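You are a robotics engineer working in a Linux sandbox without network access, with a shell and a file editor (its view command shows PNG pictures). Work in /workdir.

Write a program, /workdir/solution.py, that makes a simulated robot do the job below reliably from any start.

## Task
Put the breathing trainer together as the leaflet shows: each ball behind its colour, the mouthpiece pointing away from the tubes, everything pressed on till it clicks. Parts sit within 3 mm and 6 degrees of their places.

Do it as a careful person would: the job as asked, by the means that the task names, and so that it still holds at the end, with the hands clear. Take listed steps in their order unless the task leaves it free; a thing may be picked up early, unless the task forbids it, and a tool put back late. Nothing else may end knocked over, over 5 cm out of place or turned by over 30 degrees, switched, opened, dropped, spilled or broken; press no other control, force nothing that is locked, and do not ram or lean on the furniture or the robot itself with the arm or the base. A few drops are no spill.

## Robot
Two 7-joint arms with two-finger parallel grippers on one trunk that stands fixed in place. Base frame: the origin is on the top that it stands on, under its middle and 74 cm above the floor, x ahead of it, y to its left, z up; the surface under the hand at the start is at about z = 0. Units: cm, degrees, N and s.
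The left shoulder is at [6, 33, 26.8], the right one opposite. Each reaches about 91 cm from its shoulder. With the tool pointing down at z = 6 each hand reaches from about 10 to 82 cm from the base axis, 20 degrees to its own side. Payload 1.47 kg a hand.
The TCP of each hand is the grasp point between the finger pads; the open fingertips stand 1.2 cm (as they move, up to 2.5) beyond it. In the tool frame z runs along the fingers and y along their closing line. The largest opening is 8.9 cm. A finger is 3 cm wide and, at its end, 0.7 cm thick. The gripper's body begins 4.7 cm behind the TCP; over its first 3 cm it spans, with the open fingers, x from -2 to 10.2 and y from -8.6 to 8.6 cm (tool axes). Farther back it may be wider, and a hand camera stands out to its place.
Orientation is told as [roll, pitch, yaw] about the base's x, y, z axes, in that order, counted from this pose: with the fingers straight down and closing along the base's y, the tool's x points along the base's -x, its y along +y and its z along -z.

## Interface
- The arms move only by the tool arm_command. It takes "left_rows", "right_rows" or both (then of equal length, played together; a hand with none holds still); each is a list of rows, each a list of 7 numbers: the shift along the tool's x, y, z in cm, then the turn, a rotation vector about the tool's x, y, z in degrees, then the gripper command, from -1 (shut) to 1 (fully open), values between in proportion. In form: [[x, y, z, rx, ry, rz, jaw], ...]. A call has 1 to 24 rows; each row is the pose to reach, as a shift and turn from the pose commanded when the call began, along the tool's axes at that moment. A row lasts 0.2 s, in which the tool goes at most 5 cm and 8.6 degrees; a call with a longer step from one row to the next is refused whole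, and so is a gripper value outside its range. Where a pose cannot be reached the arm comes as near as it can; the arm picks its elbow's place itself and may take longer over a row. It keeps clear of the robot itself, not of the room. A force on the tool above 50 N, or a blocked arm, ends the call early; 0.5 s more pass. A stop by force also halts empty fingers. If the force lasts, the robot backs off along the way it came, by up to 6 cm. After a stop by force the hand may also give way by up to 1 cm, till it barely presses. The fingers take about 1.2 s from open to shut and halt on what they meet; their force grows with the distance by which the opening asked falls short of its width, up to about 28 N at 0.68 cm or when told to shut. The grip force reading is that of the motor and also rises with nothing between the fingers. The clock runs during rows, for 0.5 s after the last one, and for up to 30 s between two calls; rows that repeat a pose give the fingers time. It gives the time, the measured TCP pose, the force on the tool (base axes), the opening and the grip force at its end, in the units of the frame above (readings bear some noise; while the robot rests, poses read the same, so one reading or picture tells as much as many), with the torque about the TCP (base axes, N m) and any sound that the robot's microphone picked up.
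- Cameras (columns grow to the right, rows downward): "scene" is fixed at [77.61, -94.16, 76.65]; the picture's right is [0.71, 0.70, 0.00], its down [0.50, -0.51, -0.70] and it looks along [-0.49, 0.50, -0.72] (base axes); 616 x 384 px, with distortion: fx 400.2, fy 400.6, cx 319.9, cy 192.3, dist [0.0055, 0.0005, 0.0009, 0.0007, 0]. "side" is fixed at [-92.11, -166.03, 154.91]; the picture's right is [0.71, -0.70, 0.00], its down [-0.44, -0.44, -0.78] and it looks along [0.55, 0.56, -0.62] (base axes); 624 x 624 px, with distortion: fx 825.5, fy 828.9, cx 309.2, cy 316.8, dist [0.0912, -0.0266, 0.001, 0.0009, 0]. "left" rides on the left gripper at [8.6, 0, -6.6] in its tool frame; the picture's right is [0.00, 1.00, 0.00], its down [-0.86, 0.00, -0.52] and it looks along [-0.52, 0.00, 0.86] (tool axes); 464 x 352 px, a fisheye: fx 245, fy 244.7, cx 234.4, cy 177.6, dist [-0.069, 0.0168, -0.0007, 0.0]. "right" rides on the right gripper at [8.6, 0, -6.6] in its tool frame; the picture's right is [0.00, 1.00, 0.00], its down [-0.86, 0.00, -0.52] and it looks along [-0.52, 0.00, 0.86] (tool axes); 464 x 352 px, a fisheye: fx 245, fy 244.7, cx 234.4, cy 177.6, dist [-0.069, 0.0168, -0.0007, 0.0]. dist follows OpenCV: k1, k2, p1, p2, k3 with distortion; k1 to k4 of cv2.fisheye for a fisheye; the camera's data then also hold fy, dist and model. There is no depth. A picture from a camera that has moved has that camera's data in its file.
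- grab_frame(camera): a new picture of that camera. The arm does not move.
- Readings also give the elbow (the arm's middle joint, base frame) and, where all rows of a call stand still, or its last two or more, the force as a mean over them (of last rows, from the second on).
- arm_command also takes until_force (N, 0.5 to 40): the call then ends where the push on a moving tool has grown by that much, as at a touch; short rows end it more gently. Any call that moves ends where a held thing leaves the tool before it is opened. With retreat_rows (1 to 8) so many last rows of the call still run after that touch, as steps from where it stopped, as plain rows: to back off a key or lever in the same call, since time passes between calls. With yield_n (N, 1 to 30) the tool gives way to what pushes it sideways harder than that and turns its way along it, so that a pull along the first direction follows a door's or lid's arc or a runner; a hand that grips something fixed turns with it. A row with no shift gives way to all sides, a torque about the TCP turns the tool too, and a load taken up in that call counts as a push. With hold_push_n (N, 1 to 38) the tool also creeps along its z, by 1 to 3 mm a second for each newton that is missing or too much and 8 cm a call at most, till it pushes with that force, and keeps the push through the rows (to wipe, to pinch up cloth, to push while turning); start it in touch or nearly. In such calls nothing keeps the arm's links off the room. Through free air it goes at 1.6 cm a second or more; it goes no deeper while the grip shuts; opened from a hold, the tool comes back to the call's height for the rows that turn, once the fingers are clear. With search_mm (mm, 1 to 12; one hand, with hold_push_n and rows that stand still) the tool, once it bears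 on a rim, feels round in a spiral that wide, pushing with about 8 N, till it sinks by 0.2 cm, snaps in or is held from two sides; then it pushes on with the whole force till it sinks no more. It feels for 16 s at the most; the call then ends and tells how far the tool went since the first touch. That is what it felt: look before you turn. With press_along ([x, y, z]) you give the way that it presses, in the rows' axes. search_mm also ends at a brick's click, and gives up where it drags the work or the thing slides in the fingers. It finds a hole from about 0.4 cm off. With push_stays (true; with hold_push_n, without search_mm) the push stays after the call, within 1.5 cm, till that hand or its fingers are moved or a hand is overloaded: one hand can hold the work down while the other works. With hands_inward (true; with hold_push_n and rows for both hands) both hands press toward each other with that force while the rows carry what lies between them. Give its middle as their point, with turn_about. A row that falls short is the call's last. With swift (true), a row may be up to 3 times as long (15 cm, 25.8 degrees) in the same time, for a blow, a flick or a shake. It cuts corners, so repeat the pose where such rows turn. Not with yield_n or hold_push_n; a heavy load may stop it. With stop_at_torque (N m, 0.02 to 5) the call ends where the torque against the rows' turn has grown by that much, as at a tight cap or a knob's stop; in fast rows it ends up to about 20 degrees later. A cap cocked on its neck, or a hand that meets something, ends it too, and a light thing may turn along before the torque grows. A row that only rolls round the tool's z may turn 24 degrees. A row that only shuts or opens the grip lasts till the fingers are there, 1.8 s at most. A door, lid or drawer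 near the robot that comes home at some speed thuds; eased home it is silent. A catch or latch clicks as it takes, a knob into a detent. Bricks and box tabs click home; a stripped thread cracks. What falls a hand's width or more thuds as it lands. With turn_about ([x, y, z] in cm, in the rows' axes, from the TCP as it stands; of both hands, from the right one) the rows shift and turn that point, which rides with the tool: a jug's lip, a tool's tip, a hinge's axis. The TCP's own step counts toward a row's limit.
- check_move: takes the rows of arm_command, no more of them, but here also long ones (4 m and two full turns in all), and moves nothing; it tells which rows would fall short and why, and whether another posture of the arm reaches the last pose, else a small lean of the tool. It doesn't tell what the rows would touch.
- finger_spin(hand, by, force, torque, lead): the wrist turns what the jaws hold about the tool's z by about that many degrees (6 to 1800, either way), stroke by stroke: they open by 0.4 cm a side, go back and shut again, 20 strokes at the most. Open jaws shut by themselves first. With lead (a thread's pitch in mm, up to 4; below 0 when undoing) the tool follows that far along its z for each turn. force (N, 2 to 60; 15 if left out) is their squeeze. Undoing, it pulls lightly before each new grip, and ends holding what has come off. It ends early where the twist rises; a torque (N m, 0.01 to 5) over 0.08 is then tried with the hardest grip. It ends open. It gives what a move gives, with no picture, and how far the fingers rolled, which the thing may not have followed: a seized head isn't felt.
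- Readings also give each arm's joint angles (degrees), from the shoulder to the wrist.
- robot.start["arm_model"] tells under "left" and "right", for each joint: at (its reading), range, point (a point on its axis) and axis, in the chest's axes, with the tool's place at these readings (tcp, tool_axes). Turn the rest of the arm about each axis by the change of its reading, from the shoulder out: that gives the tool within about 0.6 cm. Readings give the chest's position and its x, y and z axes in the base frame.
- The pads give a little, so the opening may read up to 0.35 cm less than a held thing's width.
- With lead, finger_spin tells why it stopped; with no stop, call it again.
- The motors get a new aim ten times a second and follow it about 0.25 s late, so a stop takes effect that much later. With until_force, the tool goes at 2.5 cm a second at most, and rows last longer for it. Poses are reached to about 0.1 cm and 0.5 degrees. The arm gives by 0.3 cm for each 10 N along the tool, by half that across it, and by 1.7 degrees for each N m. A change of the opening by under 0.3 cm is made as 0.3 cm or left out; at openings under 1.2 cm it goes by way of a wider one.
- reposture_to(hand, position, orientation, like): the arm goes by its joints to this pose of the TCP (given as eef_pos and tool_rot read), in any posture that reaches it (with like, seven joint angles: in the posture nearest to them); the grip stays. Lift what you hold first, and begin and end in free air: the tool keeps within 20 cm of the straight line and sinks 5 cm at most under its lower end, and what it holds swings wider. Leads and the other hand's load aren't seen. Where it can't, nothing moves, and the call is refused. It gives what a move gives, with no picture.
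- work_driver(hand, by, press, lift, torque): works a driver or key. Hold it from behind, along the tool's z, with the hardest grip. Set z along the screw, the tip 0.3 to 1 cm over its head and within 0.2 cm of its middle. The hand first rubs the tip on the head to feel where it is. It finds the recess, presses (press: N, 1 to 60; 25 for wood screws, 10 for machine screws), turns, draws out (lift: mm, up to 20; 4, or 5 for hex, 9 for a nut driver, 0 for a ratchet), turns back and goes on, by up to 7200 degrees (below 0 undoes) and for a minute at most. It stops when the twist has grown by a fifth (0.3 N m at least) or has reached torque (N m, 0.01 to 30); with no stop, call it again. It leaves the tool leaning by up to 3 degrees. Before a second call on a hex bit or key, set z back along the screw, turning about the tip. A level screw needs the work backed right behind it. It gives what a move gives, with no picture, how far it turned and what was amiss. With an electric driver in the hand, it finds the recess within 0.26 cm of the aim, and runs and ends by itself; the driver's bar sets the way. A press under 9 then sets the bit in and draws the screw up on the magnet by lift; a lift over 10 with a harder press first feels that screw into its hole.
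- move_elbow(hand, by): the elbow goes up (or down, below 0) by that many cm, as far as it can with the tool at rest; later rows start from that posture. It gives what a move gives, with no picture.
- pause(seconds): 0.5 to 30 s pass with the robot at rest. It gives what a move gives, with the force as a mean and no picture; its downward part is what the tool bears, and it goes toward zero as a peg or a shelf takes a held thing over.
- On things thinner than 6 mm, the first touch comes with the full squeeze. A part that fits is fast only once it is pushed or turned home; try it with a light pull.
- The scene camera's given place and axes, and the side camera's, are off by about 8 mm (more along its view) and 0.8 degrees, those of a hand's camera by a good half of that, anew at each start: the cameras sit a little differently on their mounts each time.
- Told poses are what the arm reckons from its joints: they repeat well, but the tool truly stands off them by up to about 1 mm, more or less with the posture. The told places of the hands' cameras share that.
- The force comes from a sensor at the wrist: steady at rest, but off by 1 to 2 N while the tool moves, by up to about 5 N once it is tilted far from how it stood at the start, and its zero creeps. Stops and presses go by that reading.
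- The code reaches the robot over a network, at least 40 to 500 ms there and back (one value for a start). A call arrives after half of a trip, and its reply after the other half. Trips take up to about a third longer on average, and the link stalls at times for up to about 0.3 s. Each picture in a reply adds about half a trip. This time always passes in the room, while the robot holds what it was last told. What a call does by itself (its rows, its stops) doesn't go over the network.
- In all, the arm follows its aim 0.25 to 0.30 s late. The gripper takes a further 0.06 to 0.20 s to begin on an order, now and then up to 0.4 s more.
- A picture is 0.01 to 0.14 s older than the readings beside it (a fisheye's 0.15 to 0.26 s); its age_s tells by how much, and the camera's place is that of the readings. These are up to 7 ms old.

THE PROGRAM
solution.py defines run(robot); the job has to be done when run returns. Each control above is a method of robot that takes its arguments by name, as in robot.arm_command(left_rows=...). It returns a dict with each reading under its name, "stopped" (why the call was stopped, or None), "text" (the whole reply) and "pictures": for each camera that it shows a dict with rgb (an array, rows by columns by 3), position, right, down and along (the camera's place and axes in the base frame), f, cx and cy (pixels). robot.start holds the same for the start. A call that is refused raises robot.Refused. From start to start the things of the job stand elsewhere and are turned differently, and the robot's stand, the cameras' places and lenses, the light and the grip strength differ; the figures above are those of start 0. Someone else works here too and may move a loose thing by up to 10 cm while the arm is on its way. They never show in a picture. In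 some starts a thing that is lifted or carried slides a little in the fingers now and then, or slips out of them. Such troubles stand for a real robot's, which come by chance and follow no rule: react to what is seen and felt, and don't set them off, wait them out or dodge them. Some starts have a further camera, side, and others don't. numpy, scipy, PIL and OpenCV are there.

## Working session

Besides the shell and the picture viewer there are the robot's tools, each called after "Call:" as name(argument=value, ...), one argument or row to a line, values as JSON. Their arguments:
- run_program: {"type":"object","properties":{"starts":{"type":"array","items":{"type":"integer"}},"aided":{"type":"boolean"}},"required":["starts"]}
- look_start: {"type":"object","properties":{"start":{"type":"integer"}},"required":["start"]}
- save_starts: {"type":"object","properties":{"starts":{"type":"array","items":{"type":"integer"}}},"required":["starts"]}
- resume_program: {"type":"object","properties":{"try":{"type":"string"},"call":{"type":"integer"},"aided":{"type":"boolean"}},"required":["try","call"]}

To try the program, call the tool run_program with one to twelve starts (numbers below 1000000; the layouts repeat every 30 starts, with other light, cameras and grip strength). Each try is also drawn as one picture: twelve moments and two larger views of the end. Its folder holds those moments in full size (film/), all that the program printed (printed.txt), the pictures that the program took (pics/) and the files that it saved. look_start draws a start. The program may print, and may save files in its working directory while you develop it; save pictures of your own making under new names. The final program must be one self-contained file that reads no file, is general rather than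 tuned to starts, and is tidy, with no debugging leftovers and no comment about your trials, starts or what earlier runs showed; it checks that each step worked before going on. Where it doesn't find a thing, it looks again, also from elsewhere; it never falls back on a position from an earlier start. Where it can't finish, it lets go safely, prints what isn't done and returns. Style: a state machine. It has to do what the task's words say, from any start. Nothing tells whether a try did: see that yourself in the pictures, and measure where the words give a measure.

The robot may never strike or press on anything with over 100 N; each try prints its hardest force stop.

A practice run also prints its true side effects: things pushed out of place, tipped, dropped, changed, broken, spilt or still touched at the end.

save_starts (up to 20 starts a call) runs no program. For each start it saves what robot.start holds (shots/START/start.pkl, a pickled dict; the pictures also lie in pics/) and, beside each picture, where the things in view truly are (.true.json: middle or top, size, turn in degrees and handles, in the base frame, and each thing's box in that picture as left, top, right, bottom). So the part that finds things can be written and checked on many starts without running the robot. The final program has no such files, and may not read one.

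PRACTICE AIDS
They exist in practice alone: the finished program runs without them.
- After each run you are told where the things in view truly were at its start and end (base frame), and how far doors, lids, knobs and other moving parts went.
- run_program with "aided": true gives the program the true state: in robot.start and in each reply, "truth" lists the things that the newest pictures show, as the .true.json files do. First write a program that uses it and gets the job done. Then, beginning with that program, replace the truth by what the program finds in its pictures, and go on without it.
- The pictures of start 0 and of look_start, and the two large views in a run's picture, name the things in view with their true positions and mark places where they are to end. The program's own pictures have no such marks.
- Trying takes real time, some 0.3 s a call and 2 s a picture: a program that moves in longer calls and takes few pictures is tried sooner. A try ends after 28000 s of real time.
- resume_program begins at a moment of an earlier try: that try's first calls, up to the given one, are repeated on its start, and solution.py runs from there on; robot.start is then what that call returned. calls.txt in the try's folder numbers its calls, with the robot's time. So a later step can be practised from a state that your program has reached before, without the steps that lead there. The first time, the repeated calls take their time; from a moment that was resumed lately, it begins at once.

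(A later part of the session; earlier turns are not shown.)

```bash
cd /workdir && ls && ls dev src && wc -l src/*.py && cat src/g_plan.py
```

```text
dev
dump.py
dump.txt
pics
runs
shots
solution.py
src
src_v25
src_v28
start0
dev:
ba0.py
build.py
core.py
ed.py
explib.py
hook_assume.py
hook_collect.py
hook_drop.py
hook_log.py
hook_probe.py
hook_search.py
hook_topple.py
ik0.py
k.py
kin0.py
mont.py
offsets.pkl
rect0.py
replay.py
shapes.py
slides.py
sum.py
t.py
t2.py
t_fall.py
t_find.py
t_leaf.py
t_map.py
t_nudge.py
t_plan.py
t_study.py
trial_aided.py
truthscene.py
vis.py

src:
a_geometry.py
b_body.py
c_arm.py
d_vision.py
e_parts.py
f_scene.py
g_plan.py
h_job.py
  142 src/a_geometry.py
  128 src/b_body.py
  155 src/c_arm.py
  336 src/d_vision.py
  122 src/e_parts.py
  323 src/f_scene.py
  401 src/g_plan.py
  472 src/h_job.py
 2079 total
# ---------------------------------------------------------------- planning

WAY_ROOM = 2.0
VIEW_CHANGES = ((0, 0), (5, 0), (10, 0), (16, 0), (8, 22), (16, 22))
LEANS = (0, 11, -11, 22, -22, 31, -31, 40, -40, -52, -58)
HANDY_LEAN = 35
MOST_LEAN = 62
MOST_SLIDE = 0.9
OPENING = 1.6
RELEASE = 1.0
SLACK = 0.2
REGRASP_COST = 3.0
HOPELESS = 9
NUDGE = 6.0
SHUT = Grip(None, None, 0.0, 0.0)
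ENTERED = 0.3


def room_at(joints, balls, obstacles):
    tool = link_poses(joints)[7]
    return min(hand_room([tool], balls, obstacles)[0], arm_room(joints, balls, obstacles))


def swing_is_clear(start, end, balls, obstacles):
    """Whether the straight way in joint space stays near the straight line and clear of everything."""
    postures = np.linspace(start, end, int(abs(end - start).max() / 4) + 4)
    tools = np.array([link_poses(joints)[7] for joints in postures])
    track = tools[:, :3, 3]
    if norm(track - np.linspace(track[0], track[-1], len(track)), axis=1).max() > 17:
        return False
    if track[:, 2].min() < min(track[0, 2], track[-1, 2]) - 3:
        return False
    room = np.minimum(hand_room(tools, balls, obstacles), [arm_room(q, balls, obstacles) for q in postures])
    return room.min() > min(WAY_ROOM, room[0], room[-1]) - 0.2


def way_stations(start, goal, spares):
    """Postures to go by when the direct swing is not clear: some plain ones, and spare ones strewn round them."""
    def above(joints):
        return posture(shifted(link_poses(joints)[7], 10 * UP))

    def raised(joints):
        heading = bearing(link_poses(joints)[7][:3, 3] - SHOULDER)
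        return np.r_[heading, RAISED_JOINTS, np.clip(joints[6] + heading - joints[0] - joints[2], -160, 160)]

    first, last = raised(start), raised(goal)
    plain = [q for q in (above(goal), last, (first + last) / 2, first, above(start)) if q is not None]
    chance = np.random.default_rng(spares)
    strewn = chance.choice([start, goal, *plain], spares) + chance.normal(0, (18, 14, 0, 14, 8, 14, 25), (spares, 7))
    return plain + list(strewn.clip(JOINT_LOW + 8, JOINT_HIGH - 8))


def find_way(start, goal, stations, is_clear):
    """The fewest stations, and then the goal, with a clear swing to each from the one before; empty if none."""
    ways = [[start]]
    for way in ways:
        if is_clear(way[-1], goal):
            return way[1:] + [goal]
        reached = [is_clear(way[-1], station) for station in stations]
        ways += [way + [station] for station in compress(stations, reached)]
        stations = list(compress(stations, np.logical_not(reached)))
    return []


def stood_off(tool, balls):
    """The nearest pose at this height with the room to the robot's own body that it needs for a swing."""
    for far in range(6):
        tools = [shifted(tool, step) for step in circle(far, count=12)]
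        room = hand_room(tools, balls, Obstacles(ROBOT_SOLIDS))
        if room.max() > WAY_ROOM and posture(tools[room.argmax()]) is not None:
            return tools[room.argmax()]
    return tool


def travel(arm, goal, balls, obstacles):
    """Takes the arm to a posture. Close to the robot's own body the hand goes in straight lines."""
    tool = link_poses(goal)[7]
    leaving, arriving = stood_off(arm.tool, balls), stood_off(tool, balls)
    if apart(leaving, arm.tool):
        arm.glide(leaving, TOUCH)
    swing_over(arm, posture(arriving) if apart(arriving, tool) else goal, balls, obstacles)
    if apart(arriving, tool):
        arm.glide(tool, TOUCH)


def swing_over(arm, goal, balls, obstacles):
    """Swings the arm to a posture, by as few stations as keep it clear."""
    refused = []

    def is_clear(start, end):
        untried = all(abs(np.r_[start, end] - swing).max() > 4 for swing in refused)
        return untried and swing_is_clear(start, end, balls, obstacles)

    for spares in (0, 0, 40, 120):
        stations = [q for q in way_stations(arm.joints, goal, spares) if room_at(q, balls, obstacles) > WAY_ROOM]
        for station in find_way(arm.joints, goal, stations, is_clear):
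            if not arm.swing(station):
                refused.append(np.r_[arm.joints, station])
                break
            if station is goal:
                return
    raise NoWay("there is no clear way for the arm")


def view_pose(target, heading, distance, slant):
    """The tool pose from which the camera sees a point, clear above the fingers in its picture."""
    turn = tool_turn(heading, slant - 23)
    eye = target + rot_z(heading) @ rot_y(slant) @ UP * distance
    return pose(eye - turn @ CAMERA[:3, 3], turn)


def view_postures(target, heading, distance, slant, balls, obstacles):
    """The clear postures for looking at a point from about that heading, the best first."""
    options = []
    for (farther, flatter), aside in product(VIEW_CHANGES, range(-180, 180, 15)):
        joints = posture(view_pose(target, heading + aside, distance + farther, slant + flatter))
        if joints is not None and room_at(joints, balls, obstacles) > WAY_ROOM:
            options.append((abs(aside) / 40 + farther / 4 + flatter / 5 + strain(joints), joints))
    return [joints for _, joints in sorted(options, key=lambda option: option[0])]


# A visit: the hand swings to the hover posture, goes straight down to the tool pose, and comes back up.
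# part is the pose of the part that is taken or left there.
Visit = namedtuple("Visit", "tool part hover cost")
Route = namedtuple("Route", "kind grip pick place cost")
Plan = namedtuple("Plan", "thing route to_seat")


def slides(lean, sink, height):
    """How far off the pads' middle to take a point so that their low corner stays less than a height under it."""
    if not lean:
        return 0.0, 0.6, -0.6
    angle = np.radians(abs(lean))
    least = PAD_HALF_WIDTH + (sink * np.cos(angle) - height) / np.sin(angle)
    return [-np.sign(lean) * slide for slide in (max(least, 0), max(least, 0) + 0.4, -0.8) if least <= slide < MOST_SLIDE]


def grasps(kind, frame):
    """(cost, grip, tool pose) for each way to take a part with a level closing line, the plainest first."""
    options, solids = [], put(frame, kind.solids)
    part, bottom = Obstacles(solids), max(skin(solids)[:, 2].min(), 0)
    for rank, grip in enumerate(kind.grips):
        axis = UP if kind.form == "ball" else frame[:3, 2]
        closing = np.cross(axis, UP) if grip.closing is None else frame[:3, :3] @ grip.closing
        if abs(closing[2]) > 0.2:
            continue
        headings = np.arange(0, 360, 15) if norm(closing) < 0.2 else bearing(closing) + np.array([90, -90])
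        contact = apply(frame, grip.point)
        for lean in LEANS:
            for heading, slide in product(headings, slides(lean, grip.sink, contact[2] - bottom - 0.16)):
                tool = pose(contact, tool_turn(heading, lean)) @ pose((slide, 0, grip.sink - tip_reach(grip.width)))
                if hand_room([tool], hand_balls(grip.width + OPENING), part)[0] > -SLACK:
                    options.append((min(rank, 2) + abs(lean) / 25 + 1.5 * abs(slide), grip, tool))
    return sorted(options, key=lambda option: option[0])


def laden(gap, kind, hold):
    """Balls that fill the hand together with what it holds."""
    points = skin(put(hold, kind.solids))
    return np.vstack([hand_balls(gap), np.c_[points, np.zeros(len(points)), np.full(len(points), 0.2)]])


def rise_for(tool, balls, height):
    """How far a tool must rise for the hand and its load to pass over that height."""
    return height + 1.5 - (apply(tool, balls[:, :3])[:, 2] - balls[:, 3]).min()


def carry_height(kind):
    return 3.5 if kind.name == BASE.name else TALLEST


def plan_visit(tool, kind, frame, grip, opening, obstacles, slack=0.0):
    """The visit to a tool pose, or None if the hand or the arm lacks more room for it than the slack."""
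    fingers = np.vstack([hand_balls(grip.width), hand_balls(grip.width + opening)])
    if between(tool[:3, 2], -UP) > MOST_LEAN or hand_room([tool], fingers, obstacles)[0] < -slack:
        return None
    rise = max(rise_for(tool, laden(grip.width, kind, inv(tool) @ frame), carry_height(kind)),
               rise_for(tool, fingers, TALLEST), 3.5)
    postures = [posture(shifted(tool, UP * z)) for z in (-0.5, rise / 2, rise)]
    if any(joints is None for joints in postures) or abs(np.diff(postures, axis=0)).max() > 45:
        return None
    tools = [shifted(tool, UP * z) for z in np.linspace(0, rise, 9)]
    room = min(hand_room(tools, fingers, obstacles).min(), *(arm_room(joints, fingers, obstacles) for joints in postures))
    if room < -slack or hand_room(tools, fingers, KEEP_OUT).min() < 0.1:
        return None
    return Visit(tool, frame, postures[-1], strain(np.array(postures)).max() + 2 * max(1 - room, 0) ** 2)


def like_poses(kind, goal, hold):
    """The poses in which a held part fills the same place as at the goal."""
    spins = range(0, 360, 15)
    if kind.form == "ball":
        return [pose(goal[:3, 3], tool_turn(spin, lean) @ hold[:3, :3]) for spin in spins for lean in LEANS[:3]]
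    return [goal @ level(yaw=spin) for spin in spins] if kind.form == "round" else [goal]


def shun(tool, failed):
    """The extra cost of a tool pose that is like some that have failed."""
    return 3 * sum(norm(step_between(tool, other) * (3, 3, 3, 1, 1, 1)) < 25 for other in failed)


def plan_place(kind, grip, hold, goal, obstacles, slack=0.0, failed=()):
    """The best visit that brings a held part to a goal, or None."""
    visits = (plan_visit(frame @ inv(hold), kind, frame, grip, RELEASE, obstacles, slack)
              for frame in like_poses(kind, goal, hold))
    return cheapest(visit._replace(cost=visit.cost + (between(visit.tool[:3, 2], -UP) / 30) ** 2
                                   + shun(visit.tool, failed)) for visit in visits if visit)


def plan_picks(kind, frame, obstacles, failed=(), slack=0.0):
    """The best pick for each different hold, as routes without a place. Picks like the failed ones are shunned."""
    best = {}
    for cost, grip, tool in grasps(kind, frame):
        first_column = {"ball": 3, "round": 2}.get(kind.form, 0)
        likeness = (*grip.point, grip.width, *(inv(tool) @ frame)[:3, first_column:].round(1).flat)
        pick = plan_visit(tool, kind, frame, grip, OPENING, obstacles, slack)
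        if pick and shun(tool, failed) < HOPELESS:
            cost += pick.cost + shun(tool, failed)
            if likeness not in best or cost < best[likeness].cost:
                best[likeness] = Route(kind, grip, pick, None, cost)
    return sorted(best.values(), key=lambda route: route.cost)


def plan_route(picks, goal, obstacles):
    """The best way to go on from one of the picks to a goal, or None."""
    best = None
    for route in picks:
        if best and route.cost >= best.cost:
            break
        place = plan_place(route.kind, route.grip, inv(route.pick.tool) @ route.pick.part, goal, obstacles)
        if place and (not best or route.cost + place.cost < best.cost):
            best = route._replace(place=place, cost=route.cost + place.cost)
    return best


def first_grip(kind):
    return kind._replace(grips=kind.grips[:1])


def plan_seating(picks, goal, obstacles):
    return plan_route([route for route in picks if route.grip is route.kind.grips[0]], goal, obstacles)


def can_grip(kind, frame, opening, obstacles, most_lean=MOST_LEAN):
    return any(plan_visit(tool, kind, frame, grip, opening, obstacles) for _, grip, tool in grasps(kind, frame)
               if between(tool[:3, 2], -UP) < most_lean)


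def free_poses(scene, kind, near, without=None, rest=None):
    """Poses on bare table for a part, the handiest first; upright, if no other rest is given."""
    grid, clearance, rest = scene.grid, scene.clearance(without), rest or kind.rests[0]
    outline = np.unique(skin(put(rest.pose, kind.solids))[:, :2].round(), axis=0)
    spots = grid.points()[::4, ::4, :2][clearance[::4, ::4] > 3]
    handiness = (abs(norm(spots - SHOULDER[:2], axis=1) - 30) / 8 + norm(spots - near[:2], axis=1) / 15
                 + (18 - spots[:, 0]).clip(0) / 6)
    options = []
    for yaw in range(0, 360, 30) if rest.period else (0,):
        room = grid.sample(clearance, spots[:, None] + outline @ rot_z(yaw)[:2, :2].T).min(axis=1)
        costs = handiness + (5 - room).clip(0) / 1.5
        options += [(cost, *spot, yaw) for cost, spot in zip(costs[room > 1], spots[room > 1])]
    return [level(x, y, 0, yaw) @ rest.pose for _, x, y, yaw in sorted(options)]


def plan_parking(scene, hold, near):
    """The visit that puts a held part down on some bare table."""
    obstacles = Obstacles(scene.solids())
    for spot in free_poses(scene, hold.kind, near)[:96]:
        visit = plan_place(hold.kind, hold.grip, hold.pose, spot, obstacles, SLACK)
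        if visit:
            return visit
    return None


def plan_push(kind, frame, obstacles):
    """The visit that sets the shut fingertips on the top of a part, or None."""
    top = apply(frame, UP * skin(kind.solids)[:, 2].max())
    tools = (pose(top + UP * (0.6 + 0.015 * lean), tool_turn(heading, lean)) @ level(z=-tip_reach(0))
             for lean in (0, 11, 22, 31) for heading in range(0, 360, 15))
    visits = (plan_visit(tool, kind, frame, SHUT, 0.0, obstacles) for tool in tools)
    return cheapest(visit._replace(cost=visit.cost + between(visit.tool[:3, 2], -UP) / 8) for visit in visits if visit)


def plan_nudge(scene, thing):
    """The route by which the shut fingers push a low part along the table to where it has more room, or None."""
    kind, points = thing.kind, skin(put(thing.pose, thing.kind.solids))
    if points[:, 2].min() > TRAY_TOP / 2 or points[:, 2].max() > TALLEST / 3:
        return None
    ways, obstacles = circle(1, count=36), (Obstacles(scene.solids()), Obstacles(scene.solids(thing)))
    tracks = thing.centre + ways[:, None] * np.linspace(0, NUDGE, 3)[:, None]
    gains = np.diff(scene.grid.sample(scene.clearance(thing), tracks)).cumsum(axis=1).mean(axis=1)
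    for way, lean, side in product(ways[np.argsort(-gains)[:(gains > 0).sum()]], LEANS, (90, -90)):
        corner = thing.centre * (1, 1, 0) + way * (((points - thing.centre) @ way).min() - 1.4) + 0.3 * UP
        tool = pose(corner, tool_turn(bearing(way) + side, lean)) @ level(-np.sign(lean) * PAD_HALF_WIDTH, 0, -tip_reach(0))
        visits = [plan_visit(shifted(tool, way * far), kind, shifted(thing.pose, way * far), SHUT, 0.0, obstacles[far > 0])
                  for far in np.linspace(0, NUDGE, 4).tolist()]
        if all(visits):
            return Route(kind, SHUT, visits[0], visits[-1], 0.0)
    return None


def plan_regrasp(scene, thing, picks, goal):
    """The route to a rest from which a new hold can bring a part to the goal, or a step nearer to that."""
    kind, obstacles = thing.kind, Obstacles(scene.solids(thing))
    ranks = [rest is rest_of(kind, thing.pose) for rest in kind.rests].index(True) + 1
    spots = [free_poses(scene, kind, thing.centre, thing, rest) for rest in kind.rests[:ranks]]

    def ways(picks, ranks, turns):
        """The routes to the first few rests from which there is a way onward, with the cost of that."""
        for rank in range(ranks if picks else 0):
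            for number, spot in enumerate(spots[rank][:turns if kind.rests[rank].period else turns // 8]):
                route = plan_route(picks, spot, obstacles)
                if route and onward(rank, number):
                    yield route._replace(cost=route.cost + onward(rank, number).cost + REGRASP_COST)

    @lru_cache(maxsize=None)
    def onward(rank, number):
        if rank:
            return next(ways(plan_picks(kind, spots[rank][number], obstacles), rank, 16), None)
        return plan_seating(plan_picks(first_grip(kind), spots[0][number], obstacles), goal, obstacles)

    return cheapest(ways(picks, ranks, 96), 5)


def cheapest(options, count=None):
    return min(islice(options, count), key=lambda option: option.cost, default=None)


def assembly(steps):
    """The base and the parts of some steps, as one part."""
    solids = BASE.solids + [solid for step in steps for solid in put(step.seat, step.kind.solids)]
    covered = [step for step in steps if step.kind is COVER]
    grips = [grip._replace(point=apply(step.seat, grip.point)) for step in covered for grip in COVER.grips[:1]]
    return BASE._replace(solids=solids, grips=grips or BASE.grips)


def is_roomy(scene, frame, steps, margin):
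    """Whether the hand has room for all steps that are left, with the base at this pose."""
    fixed = [solid._replace(radius=solid.radius + margin) for solid in ROBOT_SOLIDS + scene.stands]
    return all(can_grip(first_grip(step.kind), frame @ step.release, RELEASE,
                        Obstacles(fixed + put(frame, assembly(steps[:number]).solids)), HANDY_LEAN)
               for number, step in reversed(list(enumerate(steps))) if number >= len(scene.seated))


def plan_base_move(scene, base, thing, steps, failed):
    """The route that brings the base to where the rest of the job, and the next part, can be got at."""
    kind, obstacles, bystanders = assembly(scene.seated), Obstacles(scene.solids(base)), scene.solids(base, thing)
    if not plan_picks(thing.kind, thing.pose, Obstacles(bystanders), failed):
        return None
    picks = plan_picks(kind, base.pose, obstacles, failed)
    for spot in free_poses(scene, kind, base.centre, base)[:300]:
        route = plan_route(picks, spot, obstacles)
        if route and is_roomy(scene, spot, steps, 2.5) and can_grip(
                thing.kind, thing.pose, OPENING, Obstacles(bystanders + put(spot, kind.solids))):
            return route
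    return None


def plan_next(scene, thing, steps, failed):
    """What to move next, by which route, and whether that ends in the part's seat; None if nothing helps."""
    base = scene.of_kind(BASE)[0]
    goal = base.pose @ steps[len(scene.seated)].release
    obstacles = Obstacles(scene.solids(thing))
    easy_picks = plan_picks(thing.kind, thing.pose, obstacles, failed)

    def move_base():
        route = plan_base_move(scene, base, thing, steps, failed)
        return route and Plan(base, route, False)

    def move_part(picks):
        route = plan_seating(picks, goal, obstacles)
        detour = None if route and thing.is_upright else plan_regrasp(scene, thing, picks, goal)
        return Plan(thing, detour, False) if detour else route and Plan(thing, route, True)

    def nudge():
        route = plan_nudge(scene, thing)
        return route and Plan(thing, route, False)

    if easy_picks and is_roomy(scene, base.pose, steps, 1.0):
        return move_part(easy_picks) or move_base()
    return move_base() or move_part(easy_picks or plan_picks(thing.kind, thing.pose, obstacles, failed, SLACK)) or nudge()


# A touch on a seat's rim: where the part was, how high it stood, and the way toward the opening that was felt.
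Probe = namedtuple("Probe", "place height toward")


def next_probe(probes):
    """Where the seat's opening most likely is, as a level step from where it was seen."""
    cells = Grid((-0.8, -0.8), (0.81, 0.81), 0.02).points()[..., :2]
    belief = (1 + (norm(cells, axis=2) / 0.25) ** 2) ** -2
    for probe in probes:
        dip = max(other.height for other in probes) - probe.height
        distance = norm(cells - probe.place, axis=2)
        if dip < ENTERED:
            belief *= 1.02 - np.exp(-(distance / 0.09) ** 4)
            belief *= np.exp(0.7 * unit(cells - probe.place) @ probe.toward / max(norm(probe.toward), 1))
        if dip > 0.08:
            belief *= 0.2 + np.exp(-(distance / 0.2) ** 2)
    return cells.reshape(-1, 2)[ndimage.gaussian_filter(belief, 3).argmax()]
```

```bash
cd /workdir && cat src/a_geometry.py src/b_body.py src/c_arm.py
```

```text
"""Puts the breathing trainer together with the right arm and its hand camera.

Lengths are in cm, angles in degrees, forces in N. A pose is a 4 x 4 matrix.
"""
import re
from collections import namedtuple
from contextlib import suppress
from enum import Enum, auto
from functools import lru_cache
from itertools import compress, islice, permutations, product

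import cv2
import numpy as np
from numpy.linalg import inv, norm
from scipy import ndimage
from scipy.spatial import ConvexHull
from scipy.spatial.transform import Rotation


class Trouble(Exception):
    """A step did not go as it should."""


# ---------------------------------------------------------------- geometry

UP = np.array([0.0, 0.0, 1.0])


def rot_z(angle):
    c, s = np.cos(np.radians(angle)), np.sin(np.radians(angle))
    turn = np.zeros(np.shape(angle) + (3, 3))
    turn[..., 0, 0], turn[..., 0, 1], turn[..., 1, 0], turn[..., 1, 1], turn[..., 2, 2] = c, -s, s, c, 1
    return turn


def rot_y(angle):
    c, s = np.cos(np.radians(angle)), np.sin(np.radians(angle))
    turn = np.zeros(np.shape(angle) + (3, 3))
    turn[..., 0, 0], turn[..., 0, 2], turn[..., 2, 0], turn[..., 2, 2], turn[..., 1, 1] = c, s, -s, c, 1
    return turn


def rot_vector(vector):
    return Rotation.from_rotvec(vector, degrees=True).as_matrix()


def pose(position=(0, 0, 0), turn=np.eye(3)):
    result = np.eye(4)
    result[:3, :3], result[:3, 3] = turn, position
    return result


def level(x=0.0, y=0.0, z=0.0, yaw=0.0):
    return pose((x, y, z), rot_z(yaw))


def shifted(frame, shift):
    return pose(frame[:3, 3] + shift, frame[:3, :3])


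def apply(frame, points):
    return np.asarray(points, float) @ frame[:3, :3].T + frame[:3, 3]


def unit(vectors):
    return vectors / (norm(vectors, axis=-1, keepdims=True) + 1e-12)


def bearing(vector):
    return np.degrees(np.arctan2(vector[1], vector[0]))


def wrap(angle):
    return (angle + 180) % 360 - 180


def between(first, second):
    """The angle between two directions."""
    return np.degrees(np.arccos(np.clip(unit(first) @ unit(second), -1, 1)))


def apart(first, second):
    """The distance between the origins of two poses."""
    return norm(first[:3, 3] - second[:3, 3])


def step_between(first, second):
    """Shift and rotation vector from one pose to another, in the axes of the first."""
    change = inv(first) @ second
    return np.r_[change[:3, 3], Rotation.from_matrix(change[:3, :3]).as_rotvec(degrees=True)]


def circle(radius, z=0.0, x=0.0, y=0.0, count=32):
    angles = np.linspace(0, 2 * np.pi, count, endpoint=False)
    return np.c_[x + radius * np.cos(angles), y + radius * np.sin(angles), np.full(count, z)]


# A solid is a rectangle, grown by a radius and drawn out along its z: a box or a cylinder.
Solid = namedtuple("Solid", "frame half radius")


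def box(length, width, bottom, top, x=0.0, y=0.0):
    return Solid(level(x, y, (bottom + top) / 2), (length / 2, width / 2, (top - bottom) / 2), 0.0)


def cylinder(radius, bottom, top, x=0.0, y=0.0):
    return Solid(level(x, y, (bottom + top) / 2), (0.0, 0.0, (top - bottom) / 2), radius)


def put(frame, solids):
    return [solid._replace(frame=frame @ solid.frame) for solid in solids]


def skin(solids, spacing=1.3):
    """Points spread over the sides of some solids."""
    points = []
    for frame, half, radius in solids:
        xs, ys, zs = (np.linspace(-h, h, int(2 * h / spacing) + 2) for h in half)
        rim = circle(radius, count=8)[:, :2] if radius else [
            (x, y) for x in xs for y in ys if abs(x) == half[0] or abs(y) == half[1]]
        points.append(apply(frame, [(x, y, z) for x, y in rim for z in zs]))
    return np.vstack(points)


class Obstacles:
    """Tells how far points are from the nearest of some solids."""

    def __init__(self, solids):
        frames = np.array([inv(solid.frame) for solid in solids], np.float32)
        self.turns = frames[:, :3, :3].transpose(1, 2, 0)
        self.shifts = frames[:, :3, 3].T
        self.halves = np.array([solid.half for solid in solids], np.float32).T
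        self.radii = np.array([solid.radius for solid in solids], np.float32)

    def distance(self, points):
        flat = points.reshape(-1, 3).astype(np.float32)
        x, y, z = (abs(flat @ self.turns[i] + self.shifts[i]) - self.halves[i] for i in range(3))
        side = np.sqrt(x.clip(0) ** 2 + y.clip(0) ** 2) + np.minimum(np.maximum(x, y), 0) - self.radii
        total = np.sqrt(side.clip(0) ** 2 + z.clip(0) ** 2) + np.minimum(np.maximum(side, z), 0)
        return total.min(axis=1).reshape(points.shape[:-1])


# ---------------------------------------------------------------- the robot's body

SHOULDER = np.array([6.0, -33.0, 26.8])
UPPER_ARM = np.array([5.25, 0.0, 29.3])
FOREARM = np.array([-7.75, 0.0, 34.25])
HAND = np.array([-7.6, 0.0, 24.68])
JOINT_LOW = np.array([-165, -110, -60, 5, -130, 8, -163])
JOINT_HIGH = np.array([165, 110, 60, 176, 130, 170, 163])
RAISED_JOINTS = np.array([-22.0, 0.0, 112.0, 0.0, 90.0])
CAMERA = pose((8.6, 0.0, -6.6), rot_y(-31.1) @ rot_z(90))
WIDEST_GAP = 8.9
PAD_HALF_WIDTH = 1.5

ROBOT_SOLIDS = [
    cylinder(4.9, 0, 32, 6, -33), cylinder(6.4, 0, 1.6, 6, -33), box(5, 6, 0, 6, -1, -33),
    cylinder(9, 14, 62, 6, 33), cylinder(6.4, 0, 14, 6, 33), cylinder(8, 14, 45, 8.6, 40),
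    cylinder(5.2, 0, 7.5), box(22, 5.2, 7, 10.2, -3.6),
    Solid(pose((-11, 0, 53.5), rot_y(-14.8)), (0.0, 0.0, 45.0), 2.4),
]

# The robot does not let its hand into this space round the arm's foot.
KEEP_OUT = Obstacles([cylinder(6.3, 0, 32, 6, -33), cylinder(6.6, 0, 17.2, 6.5, -33.3), cylinder(6.9, 3, 10.5, 7.4, -33)])

# Balls (x, y, z, radius) that fill the links, by the number of the joint that carries them.
SHOULDER_BALLS = {2: [(0, 7.5, 0, 4.7), (0, 7.5, 4, 4.7), (0, 7, 8, 4.7), (0, 0, 6, 4.3), (0, 3, 12, 4.5),
                      (0, 0, 16, 4.5), (0, 0, 21, 4.5)]}
ARM_BALLS = {4: [(0, 0, 0, 4.6), (0, -7, 0, 4.6), (-4, -6, 7, 4.2), (-7.75, 0, 14, 4.2)],
             5: [(0, 0, -15, 4.0), (0, -3, -10, 4.0), (0, -5.5, -5, 3.8), (0, -5.5, 0, 3.8)],
             6: [(0, 0, 0, 4.0), (-7.6, 0, -1, 4.2), (-7.6, 0, 4, 4.0)]}


def tool_turn(heading, lean=0.0):
    """Fingers down, the camera toward the heading, the wrist leaning toward the camera's side."""
    return rot_z(heading) @ rot_y(lean) @ np.diag([1.0, -1.0, -1.0])


def link_poses(joints):
    """The pose of each link of the right arm; the last one is the tool's."""
    turns = [np.eye(3)]
    for number, angle in enumerate(joints + np.r_[np.zeros(6), 180]):
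        turns.append(turns[-1] @ (rot_y if number % 2 else rot_z)(angle))
    elbow = SHOULDER + turns[3] @ UPPER_ARM
    wrist = elbow + turns[4] @ FOREARM
    origins = [SHOULDER] * 3 + [elbow] * 2 + [wrist] * 2 + [wrist + turns[6] @ HAND]
    return [pose(origin, turn) for origin, turn in zip(origins, turns)]


def posture(tool):
    """The least twisted joint angles that give this tool pose, or None."""
    q7 = np.arange(-162.0, 163.0, 2.0)
    hand = tool[:3, :3] @ rot_z(-q7 - 180)
    reach = tool[:3, 3] - hand @ HAND - SHOULDER
    upper, fore = norm(UPPER_ARM), norm(FOREARM)
    bend = ((reach ** 2).sum(axis=1) - upper ** 2 - fore ** 2) / (2 * upper * fore)
    q4 = np.degrees(np.arccos(bend.clip(-1, 1)) + np.arctan2(*UPPER_ARM[::2]) - np.arctan2(*FOREARM[::2]))
    in_forearm = rot_y(-q4) @ UPPER_ARM + FOREARM
    in_hand = np.einsum("nji,nj->ni", hand, reach)
    share = in_forearm[:, 2] / np.hypot(in_hand[:, 0], in_hand[:, 2])
    solvable = (abs(bend) < 1) & (abs(share) < 1)
    found = []
    for branch in (1, -1):
        q6 = wrap(np.degrees(np.arctan2(-in_hand[:, 0], in_hand[:, 2]) + branch * np.arccos(share.clip(-1, 1))))
        q5 = wrap(bearing(in_forearm.T) - bearing(np.einsum("nij,nj->in", rot_y(q6), in_hand)))
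        turn = hand @ rot_y(-q6) @ rot_z(-q5) @ rot_y(-q4)
        sign = np.where(turn[:, 2, 0] < 0, 1, -1)
        q1 = bearing(sign * turn[:, :2, 2].T)
        q2 = sign * np.degrees(np.arccos(turn[:, 2, 2].clip(-1, 1)))
        q3 = bearing([-sign * turn[:, 2, 0], sign * turn[:, 2, 1]])
        joints = np.c_[q1, q2, q3, q4, q5, q6, q7]
        found += list(joints[solvable & ((joints > JOINT_LOW) & (joints < JOINT_HIGH)).all(axis=1)])
    return found[np.argmin(strain(np.array(found)))] if found else None


def strain(joints):
    """How awkward a posture is; 0 is at ease."""
    size = abs(joints.T)
    return (2 * (size[1] - 72).clip(0) + size[2] + 3 * (size[3] - 168).clip(0) + 0.3 * size[4]
            + 2 * (25 - size[5]).clip(0) + 2 * (size[6] - 135).clip(0)) / 40


def tip_reach(gap):
    """How far the fingertips stand beyond the TCP at an opening."""
    return np.sqrt(5.5 ** 2 - (gap / 2 - 0.9) ** 2) - 3.0


@lru_cache(maxsize=None)
def hand_balls(gap):
    """Balls (x, y, z, radius, wanted clearance) that fill the hand, in the tool's frame."""
    half, tip = gap / 2, tip_reach(gap)
    elbow_y, elbow_z = 3.6 + 0.81 * half, -3.8 - 0.67 * half
    quarter = [(x, half + y, tip, 0, 0.12) for x in (0, PAD_HALF_WIDTH) for y in (0, 0.7)]
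    quarter += [(x, half + r, tip - back, r, 0.15) for x, r, back in (
        (0.4, 0.4, 0.6), (1.1, 0.4, 0.6), (0.3, 0.55, 1.4), (0.95, 0.55, 1.4),
        (0, 0.65, 2.3), (0.85, 0.65, 2.3), (0, 0.7, 3.3), (0.8, 0.7, 3.3))]
    quarter += [(0.5, y, z, 1.2, 0.3) for y, z in np.linspace((half + 1.3, tip - 4.7), (elbow_y, elbow_z), 3)]
    quarter += [(0.5, (elbow_y + 3.5) / 2, elbow_z - 1.8, 1.3, 0.3), (0, 1, -6.7, 2.1, 0.4), (0, 3, -6.7, 2.1, 0.4),
                (0, 2, -10, 3.1, 0.5), (0, 1.3, -14, 3.7, 0.8), (0, 0, -18, 4.0, 1.0)]
    balls = {(sx * x, sy * y, *rest) for x, y, *rest in quarter for sx in (1, -1) for sy in (1, -1)}
    balls |= {(-5.2, y, z, 0.6, 0.5) for y in (-1.2, 1.2) for z in (-8.2, -10.8)}
    balls |= {(8.9, 0, -8, 1.9, 0.6), (6.8, 0, -9.6, 1.4, 0.6), (4.8, 0, -11, 1.4, 0.6)}
    return np.array(sorted(balls), float)


def link_balls(links, table):
    return np.vstack([np.c_[apply(links[number], np.array(balls)[:, :3]), np.array(balls)[:, 3]]
                      for number, balls in table.items()])


def hand_room(tools, balls, obstacles):
    """The clearance to spare at each of some tool poses; below 0 there is too little."""
    tools = np.array(tools)
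    points = np.einsum("nij,kj->nki", tools[:, :3, :3], balls[:, :3]) + tools[:, None, :3, 3]
    needed = balls[:, 3] + balls[:, 4]
    to_table = (points[..., 2] - needed).min(axis=1)
    room = (obstacles.distance(points) - needed).min(axis=1)
    return np.where(to_table < 0, np.minimum(to_table, room), room)


def arm_room(joints, balls, obstacles):
    """The clearance to spare between the arm and the room, and between its own two ends."""
    links = link_poses(joints)
    arm, shoulder = link_balls(links, ARM_BALLS), link_balls(links, SHOULDER_BALLS)
    to_room = np.minimum(obstacles.distance(arm[:, :3]), arm[:, 2]) - arm[:, 3] - 1.2
    far_end = np.vstack([arm[-5:], np.c_[apply(links[7], balls[:, :3]), balls[:, 3]]])
    to_self = norm(far_end[:, None, :3] - shoulder[:, :3], axis=2) - far_end[:, 3:] - shoulder[:, 3] - 1.0
    return min(to_room.min(), to_self.min())


# ---------------------------------------------------------------- driving the arm

READING_TO_TOOL = np.diag([-1.0, 1.0, -1.0])
# The left arm folds up and turns round to the back, where it leaves the right one the most room.
LEFT_ARM_WAY = (
    {"position": [26.0, 58.0, 42.0], "orientation": [0.0, 0.0, -120.0]},
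    {"position": [1.7, 57.0, 46.0], "orientation": [0.0, 0.0, -80.0], "like": [-100, -45, 0, 120, 0, 105, 0]},
    {"position": [-33.0, 47.0, 46.0], "orientation": [0.0, 0.0, -20.0], "like": [-160, -8, 0, 85, 0, 105, 0]})
START_HEIGHT = 38.0
MOST_ROWS = 24
TOUCH = 6.0
GIVE = 0.05


class NoWay(Trouble):
    """The arm cannot get to a posture."""


def tool_pose(reading, hand):
    turn = Rotation.from_euler("xyz", reading[hand + "_tool_rot"], degrees=True).as_matrix()
    return pose(reading[hand + "_eef_pos"], turn @ READING_TO_TOOL)


def straight_rows(step, jaw, pace):
    count = int(max(norm(step[:3]) / pace, norm(step[3:]) / 6)) + 1
    return [[*map(float, step * (row + 1) / count), jaw] for row in range(count)]


class Arm:
    """The right arm and its latest readings. While it holds a part, every call checks the hold."""

    def __init__(self, robot):
        self.robot = robot
        self.jaw = 1.0
        self.held_width = None
        self.clicked = False
        self.popped = False
        self._note(robot.start)

    def _note(self, reply):
        self.tool = tool_pose(reply, "right")
        self.joints = np.array(reply["right_joint angles"], float)
        self.gap = reply["right_finger_gap"]
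        self.force = np.array(reply["right_ft_force"], float)
        self.torque = np.array(reply["right_torque"], float) * 100
        self.clicked |= bool(re.search(r"heard:.*(snap|click)", reply.get("text", "")))
        self.popped |= bool(re.search(r"heard:.*pop", reply.get("text", "")))
        if self.held_width and self.gap < self.held_width - 0.7:
            self.held_width = None
            raise Trouble("the part slipped out of the fingers")
        return not reply.get("stopped")

    def _command(self, rows, **options):
        return self._note(self.robot.arm_command(right_rows=rows, **options))

    def rise_and_park_left(self):
        for hand in ("left", "right"):
            tool = tool_pose(self.robot.start, hand)
            rise = step_between(tool, shifted(tool, UP * max(START_HEIGHT - tool[2, 3], 0)))
            self._note(self.robot.arm_command(**{hand + "_rows": straight_rows(rise, 1.0, 2.5)}))
        for station in LEFT_ARM_WAY:
            self._note(self.robot.reposture_to(hand="left", **station))

    def glide(self, goal, touch=None, pace=2.0):
        """Goes straight to a pose; False if a touch or a block ended the move."""
        options = {"until_force": touch} if touch else {}
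        for _ in range(4):
            rows = straight_rows(step_between(self.tool, goal), self.jaw, pace)
            if not self._command(rows[:MOST_ROWS], **options):
                return False
            if len(rows) <= MOST_ROWS:
                break
        return True

    def reach(self, goal, touch=None, within=0.25, tip=(0, 0, 0)):
        """Goes straight to a pose and makes sure that a point of the tool, its tip, is there."""
        target = apply(goal, tip)
        for _ in range(4):
            if not self.glide(goal, touch):
                raise Trouble("the hand met something on its way")
            miss, twist = target - apply(self.tool, tip), norm(step_between(self.tool, goal)[3:])
            if twist < 0.9:
                if norm(miss) < within:
                    return
                goal = shifted(self.tool, miss)
        if norm(miss) > within + 0.25 or twist > 2.5:
            raise Trouble("the arm fell short of a pose")

    def land(self, goal):
        """Comes down gently on a pose; a light touch just short of it will do."""
        if self.glide(goal, TOUCH):
            self.reach(goal, TOUCH, within=0.15)
        elif apart(self.tool, goal) < 0.35:
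            self.ease_off()
        else:
            raise Trouble("the hand met something on its way down")

    def sink(self, depth, force):
        """Goes slowly straight down till it pushes with a force; False if it met none within the depth."""
        step = step_between(self.tool, shifted(self.tool, -UP * (depth + force * GIVE)))
        pace = max(0.08, norm(step) / (MOST_ROWS - 1))
        return not self._command(straight_rows(step, self.jaw, pace), until_force=force)

    def bear_down(self, depth, tip):
        """Leans lightly on what lies below. Tells where it bears, as a level step from a point of the tool."""
        floor, free_force, free_torque = self.tool[2, 3] - depth, self.force, self.torque
        self.sink(depth, 2.5)
        for _ in range(8):
            push = self.force[2] - free_force[2]
            if push > TOUCH or self.clicked or self.tool[2, 3] < floor:
                break
            self.glide(shifted(self.tool, -UP * (TOUCH + 2 - push) * GIVE * 0.8))
        force = self.force - free_force
        torque = self.torque - free_torque - np.cross(self.tool[:3, :3] @ tip, force)
        return np.array([-torque[1], torque[0]]) / max(force[2], TOUCH)

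    def ease_off(self):
        """Rises till the hand no longer presses."""
        for _ in range(3):
            if self.force[2] > 3:
                self.glide(shifted(self.tool, UP * (self.force[2] - 1) * GIVE * 0.7))

    def swing(self, joints):
        """Goes by the joints to a posture; False if the robot finds no way."""
        tool = link_poses(joints)[7]
        angles = Rotation.from_matrix(tool[:3, :3] @ READING_TO_TOOL).as_euler("xyz", degrees=True)
        try:
            reply = self.robot.reposture_to(hand="right", position=tool[:3, 3].tolist(),
                                            orientation=angles.tolist(), like=joints.tolist())
        except self.robot.Refused:
            return False
        if not self._note(reply):
            raise Trouble("the arm was stopped in mid-swing")
        return True

    def open_to(self, gap):
        self.held_width = None
        self.jaw = float(min(gap / WIDEST_GAP, 1) * 2 - 1)
        self._command([[0, 0, 0, 0, 0, 0, self.jaw]] * 2)

    def close_on(self, width):
        self.jaw = -1.0
        self._command([[0, 0, 0, 0, 0, 0, self.jaw]] * 3)
        if not width - 0.5 < self.gap < width + 0.3:
            raise Trouble(f"the fingers closed to {self.gap:.1f} cm, not {width:.1f}")
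        self.held_width = self.gap

    def wait(self, seconds):
        self._note(self.robot.pause(seconds=seconds))

    def picture(self):
        self.wait(0.5)
        return self.robot.grab_frame(camera="right")["pictures"]["right"]
```

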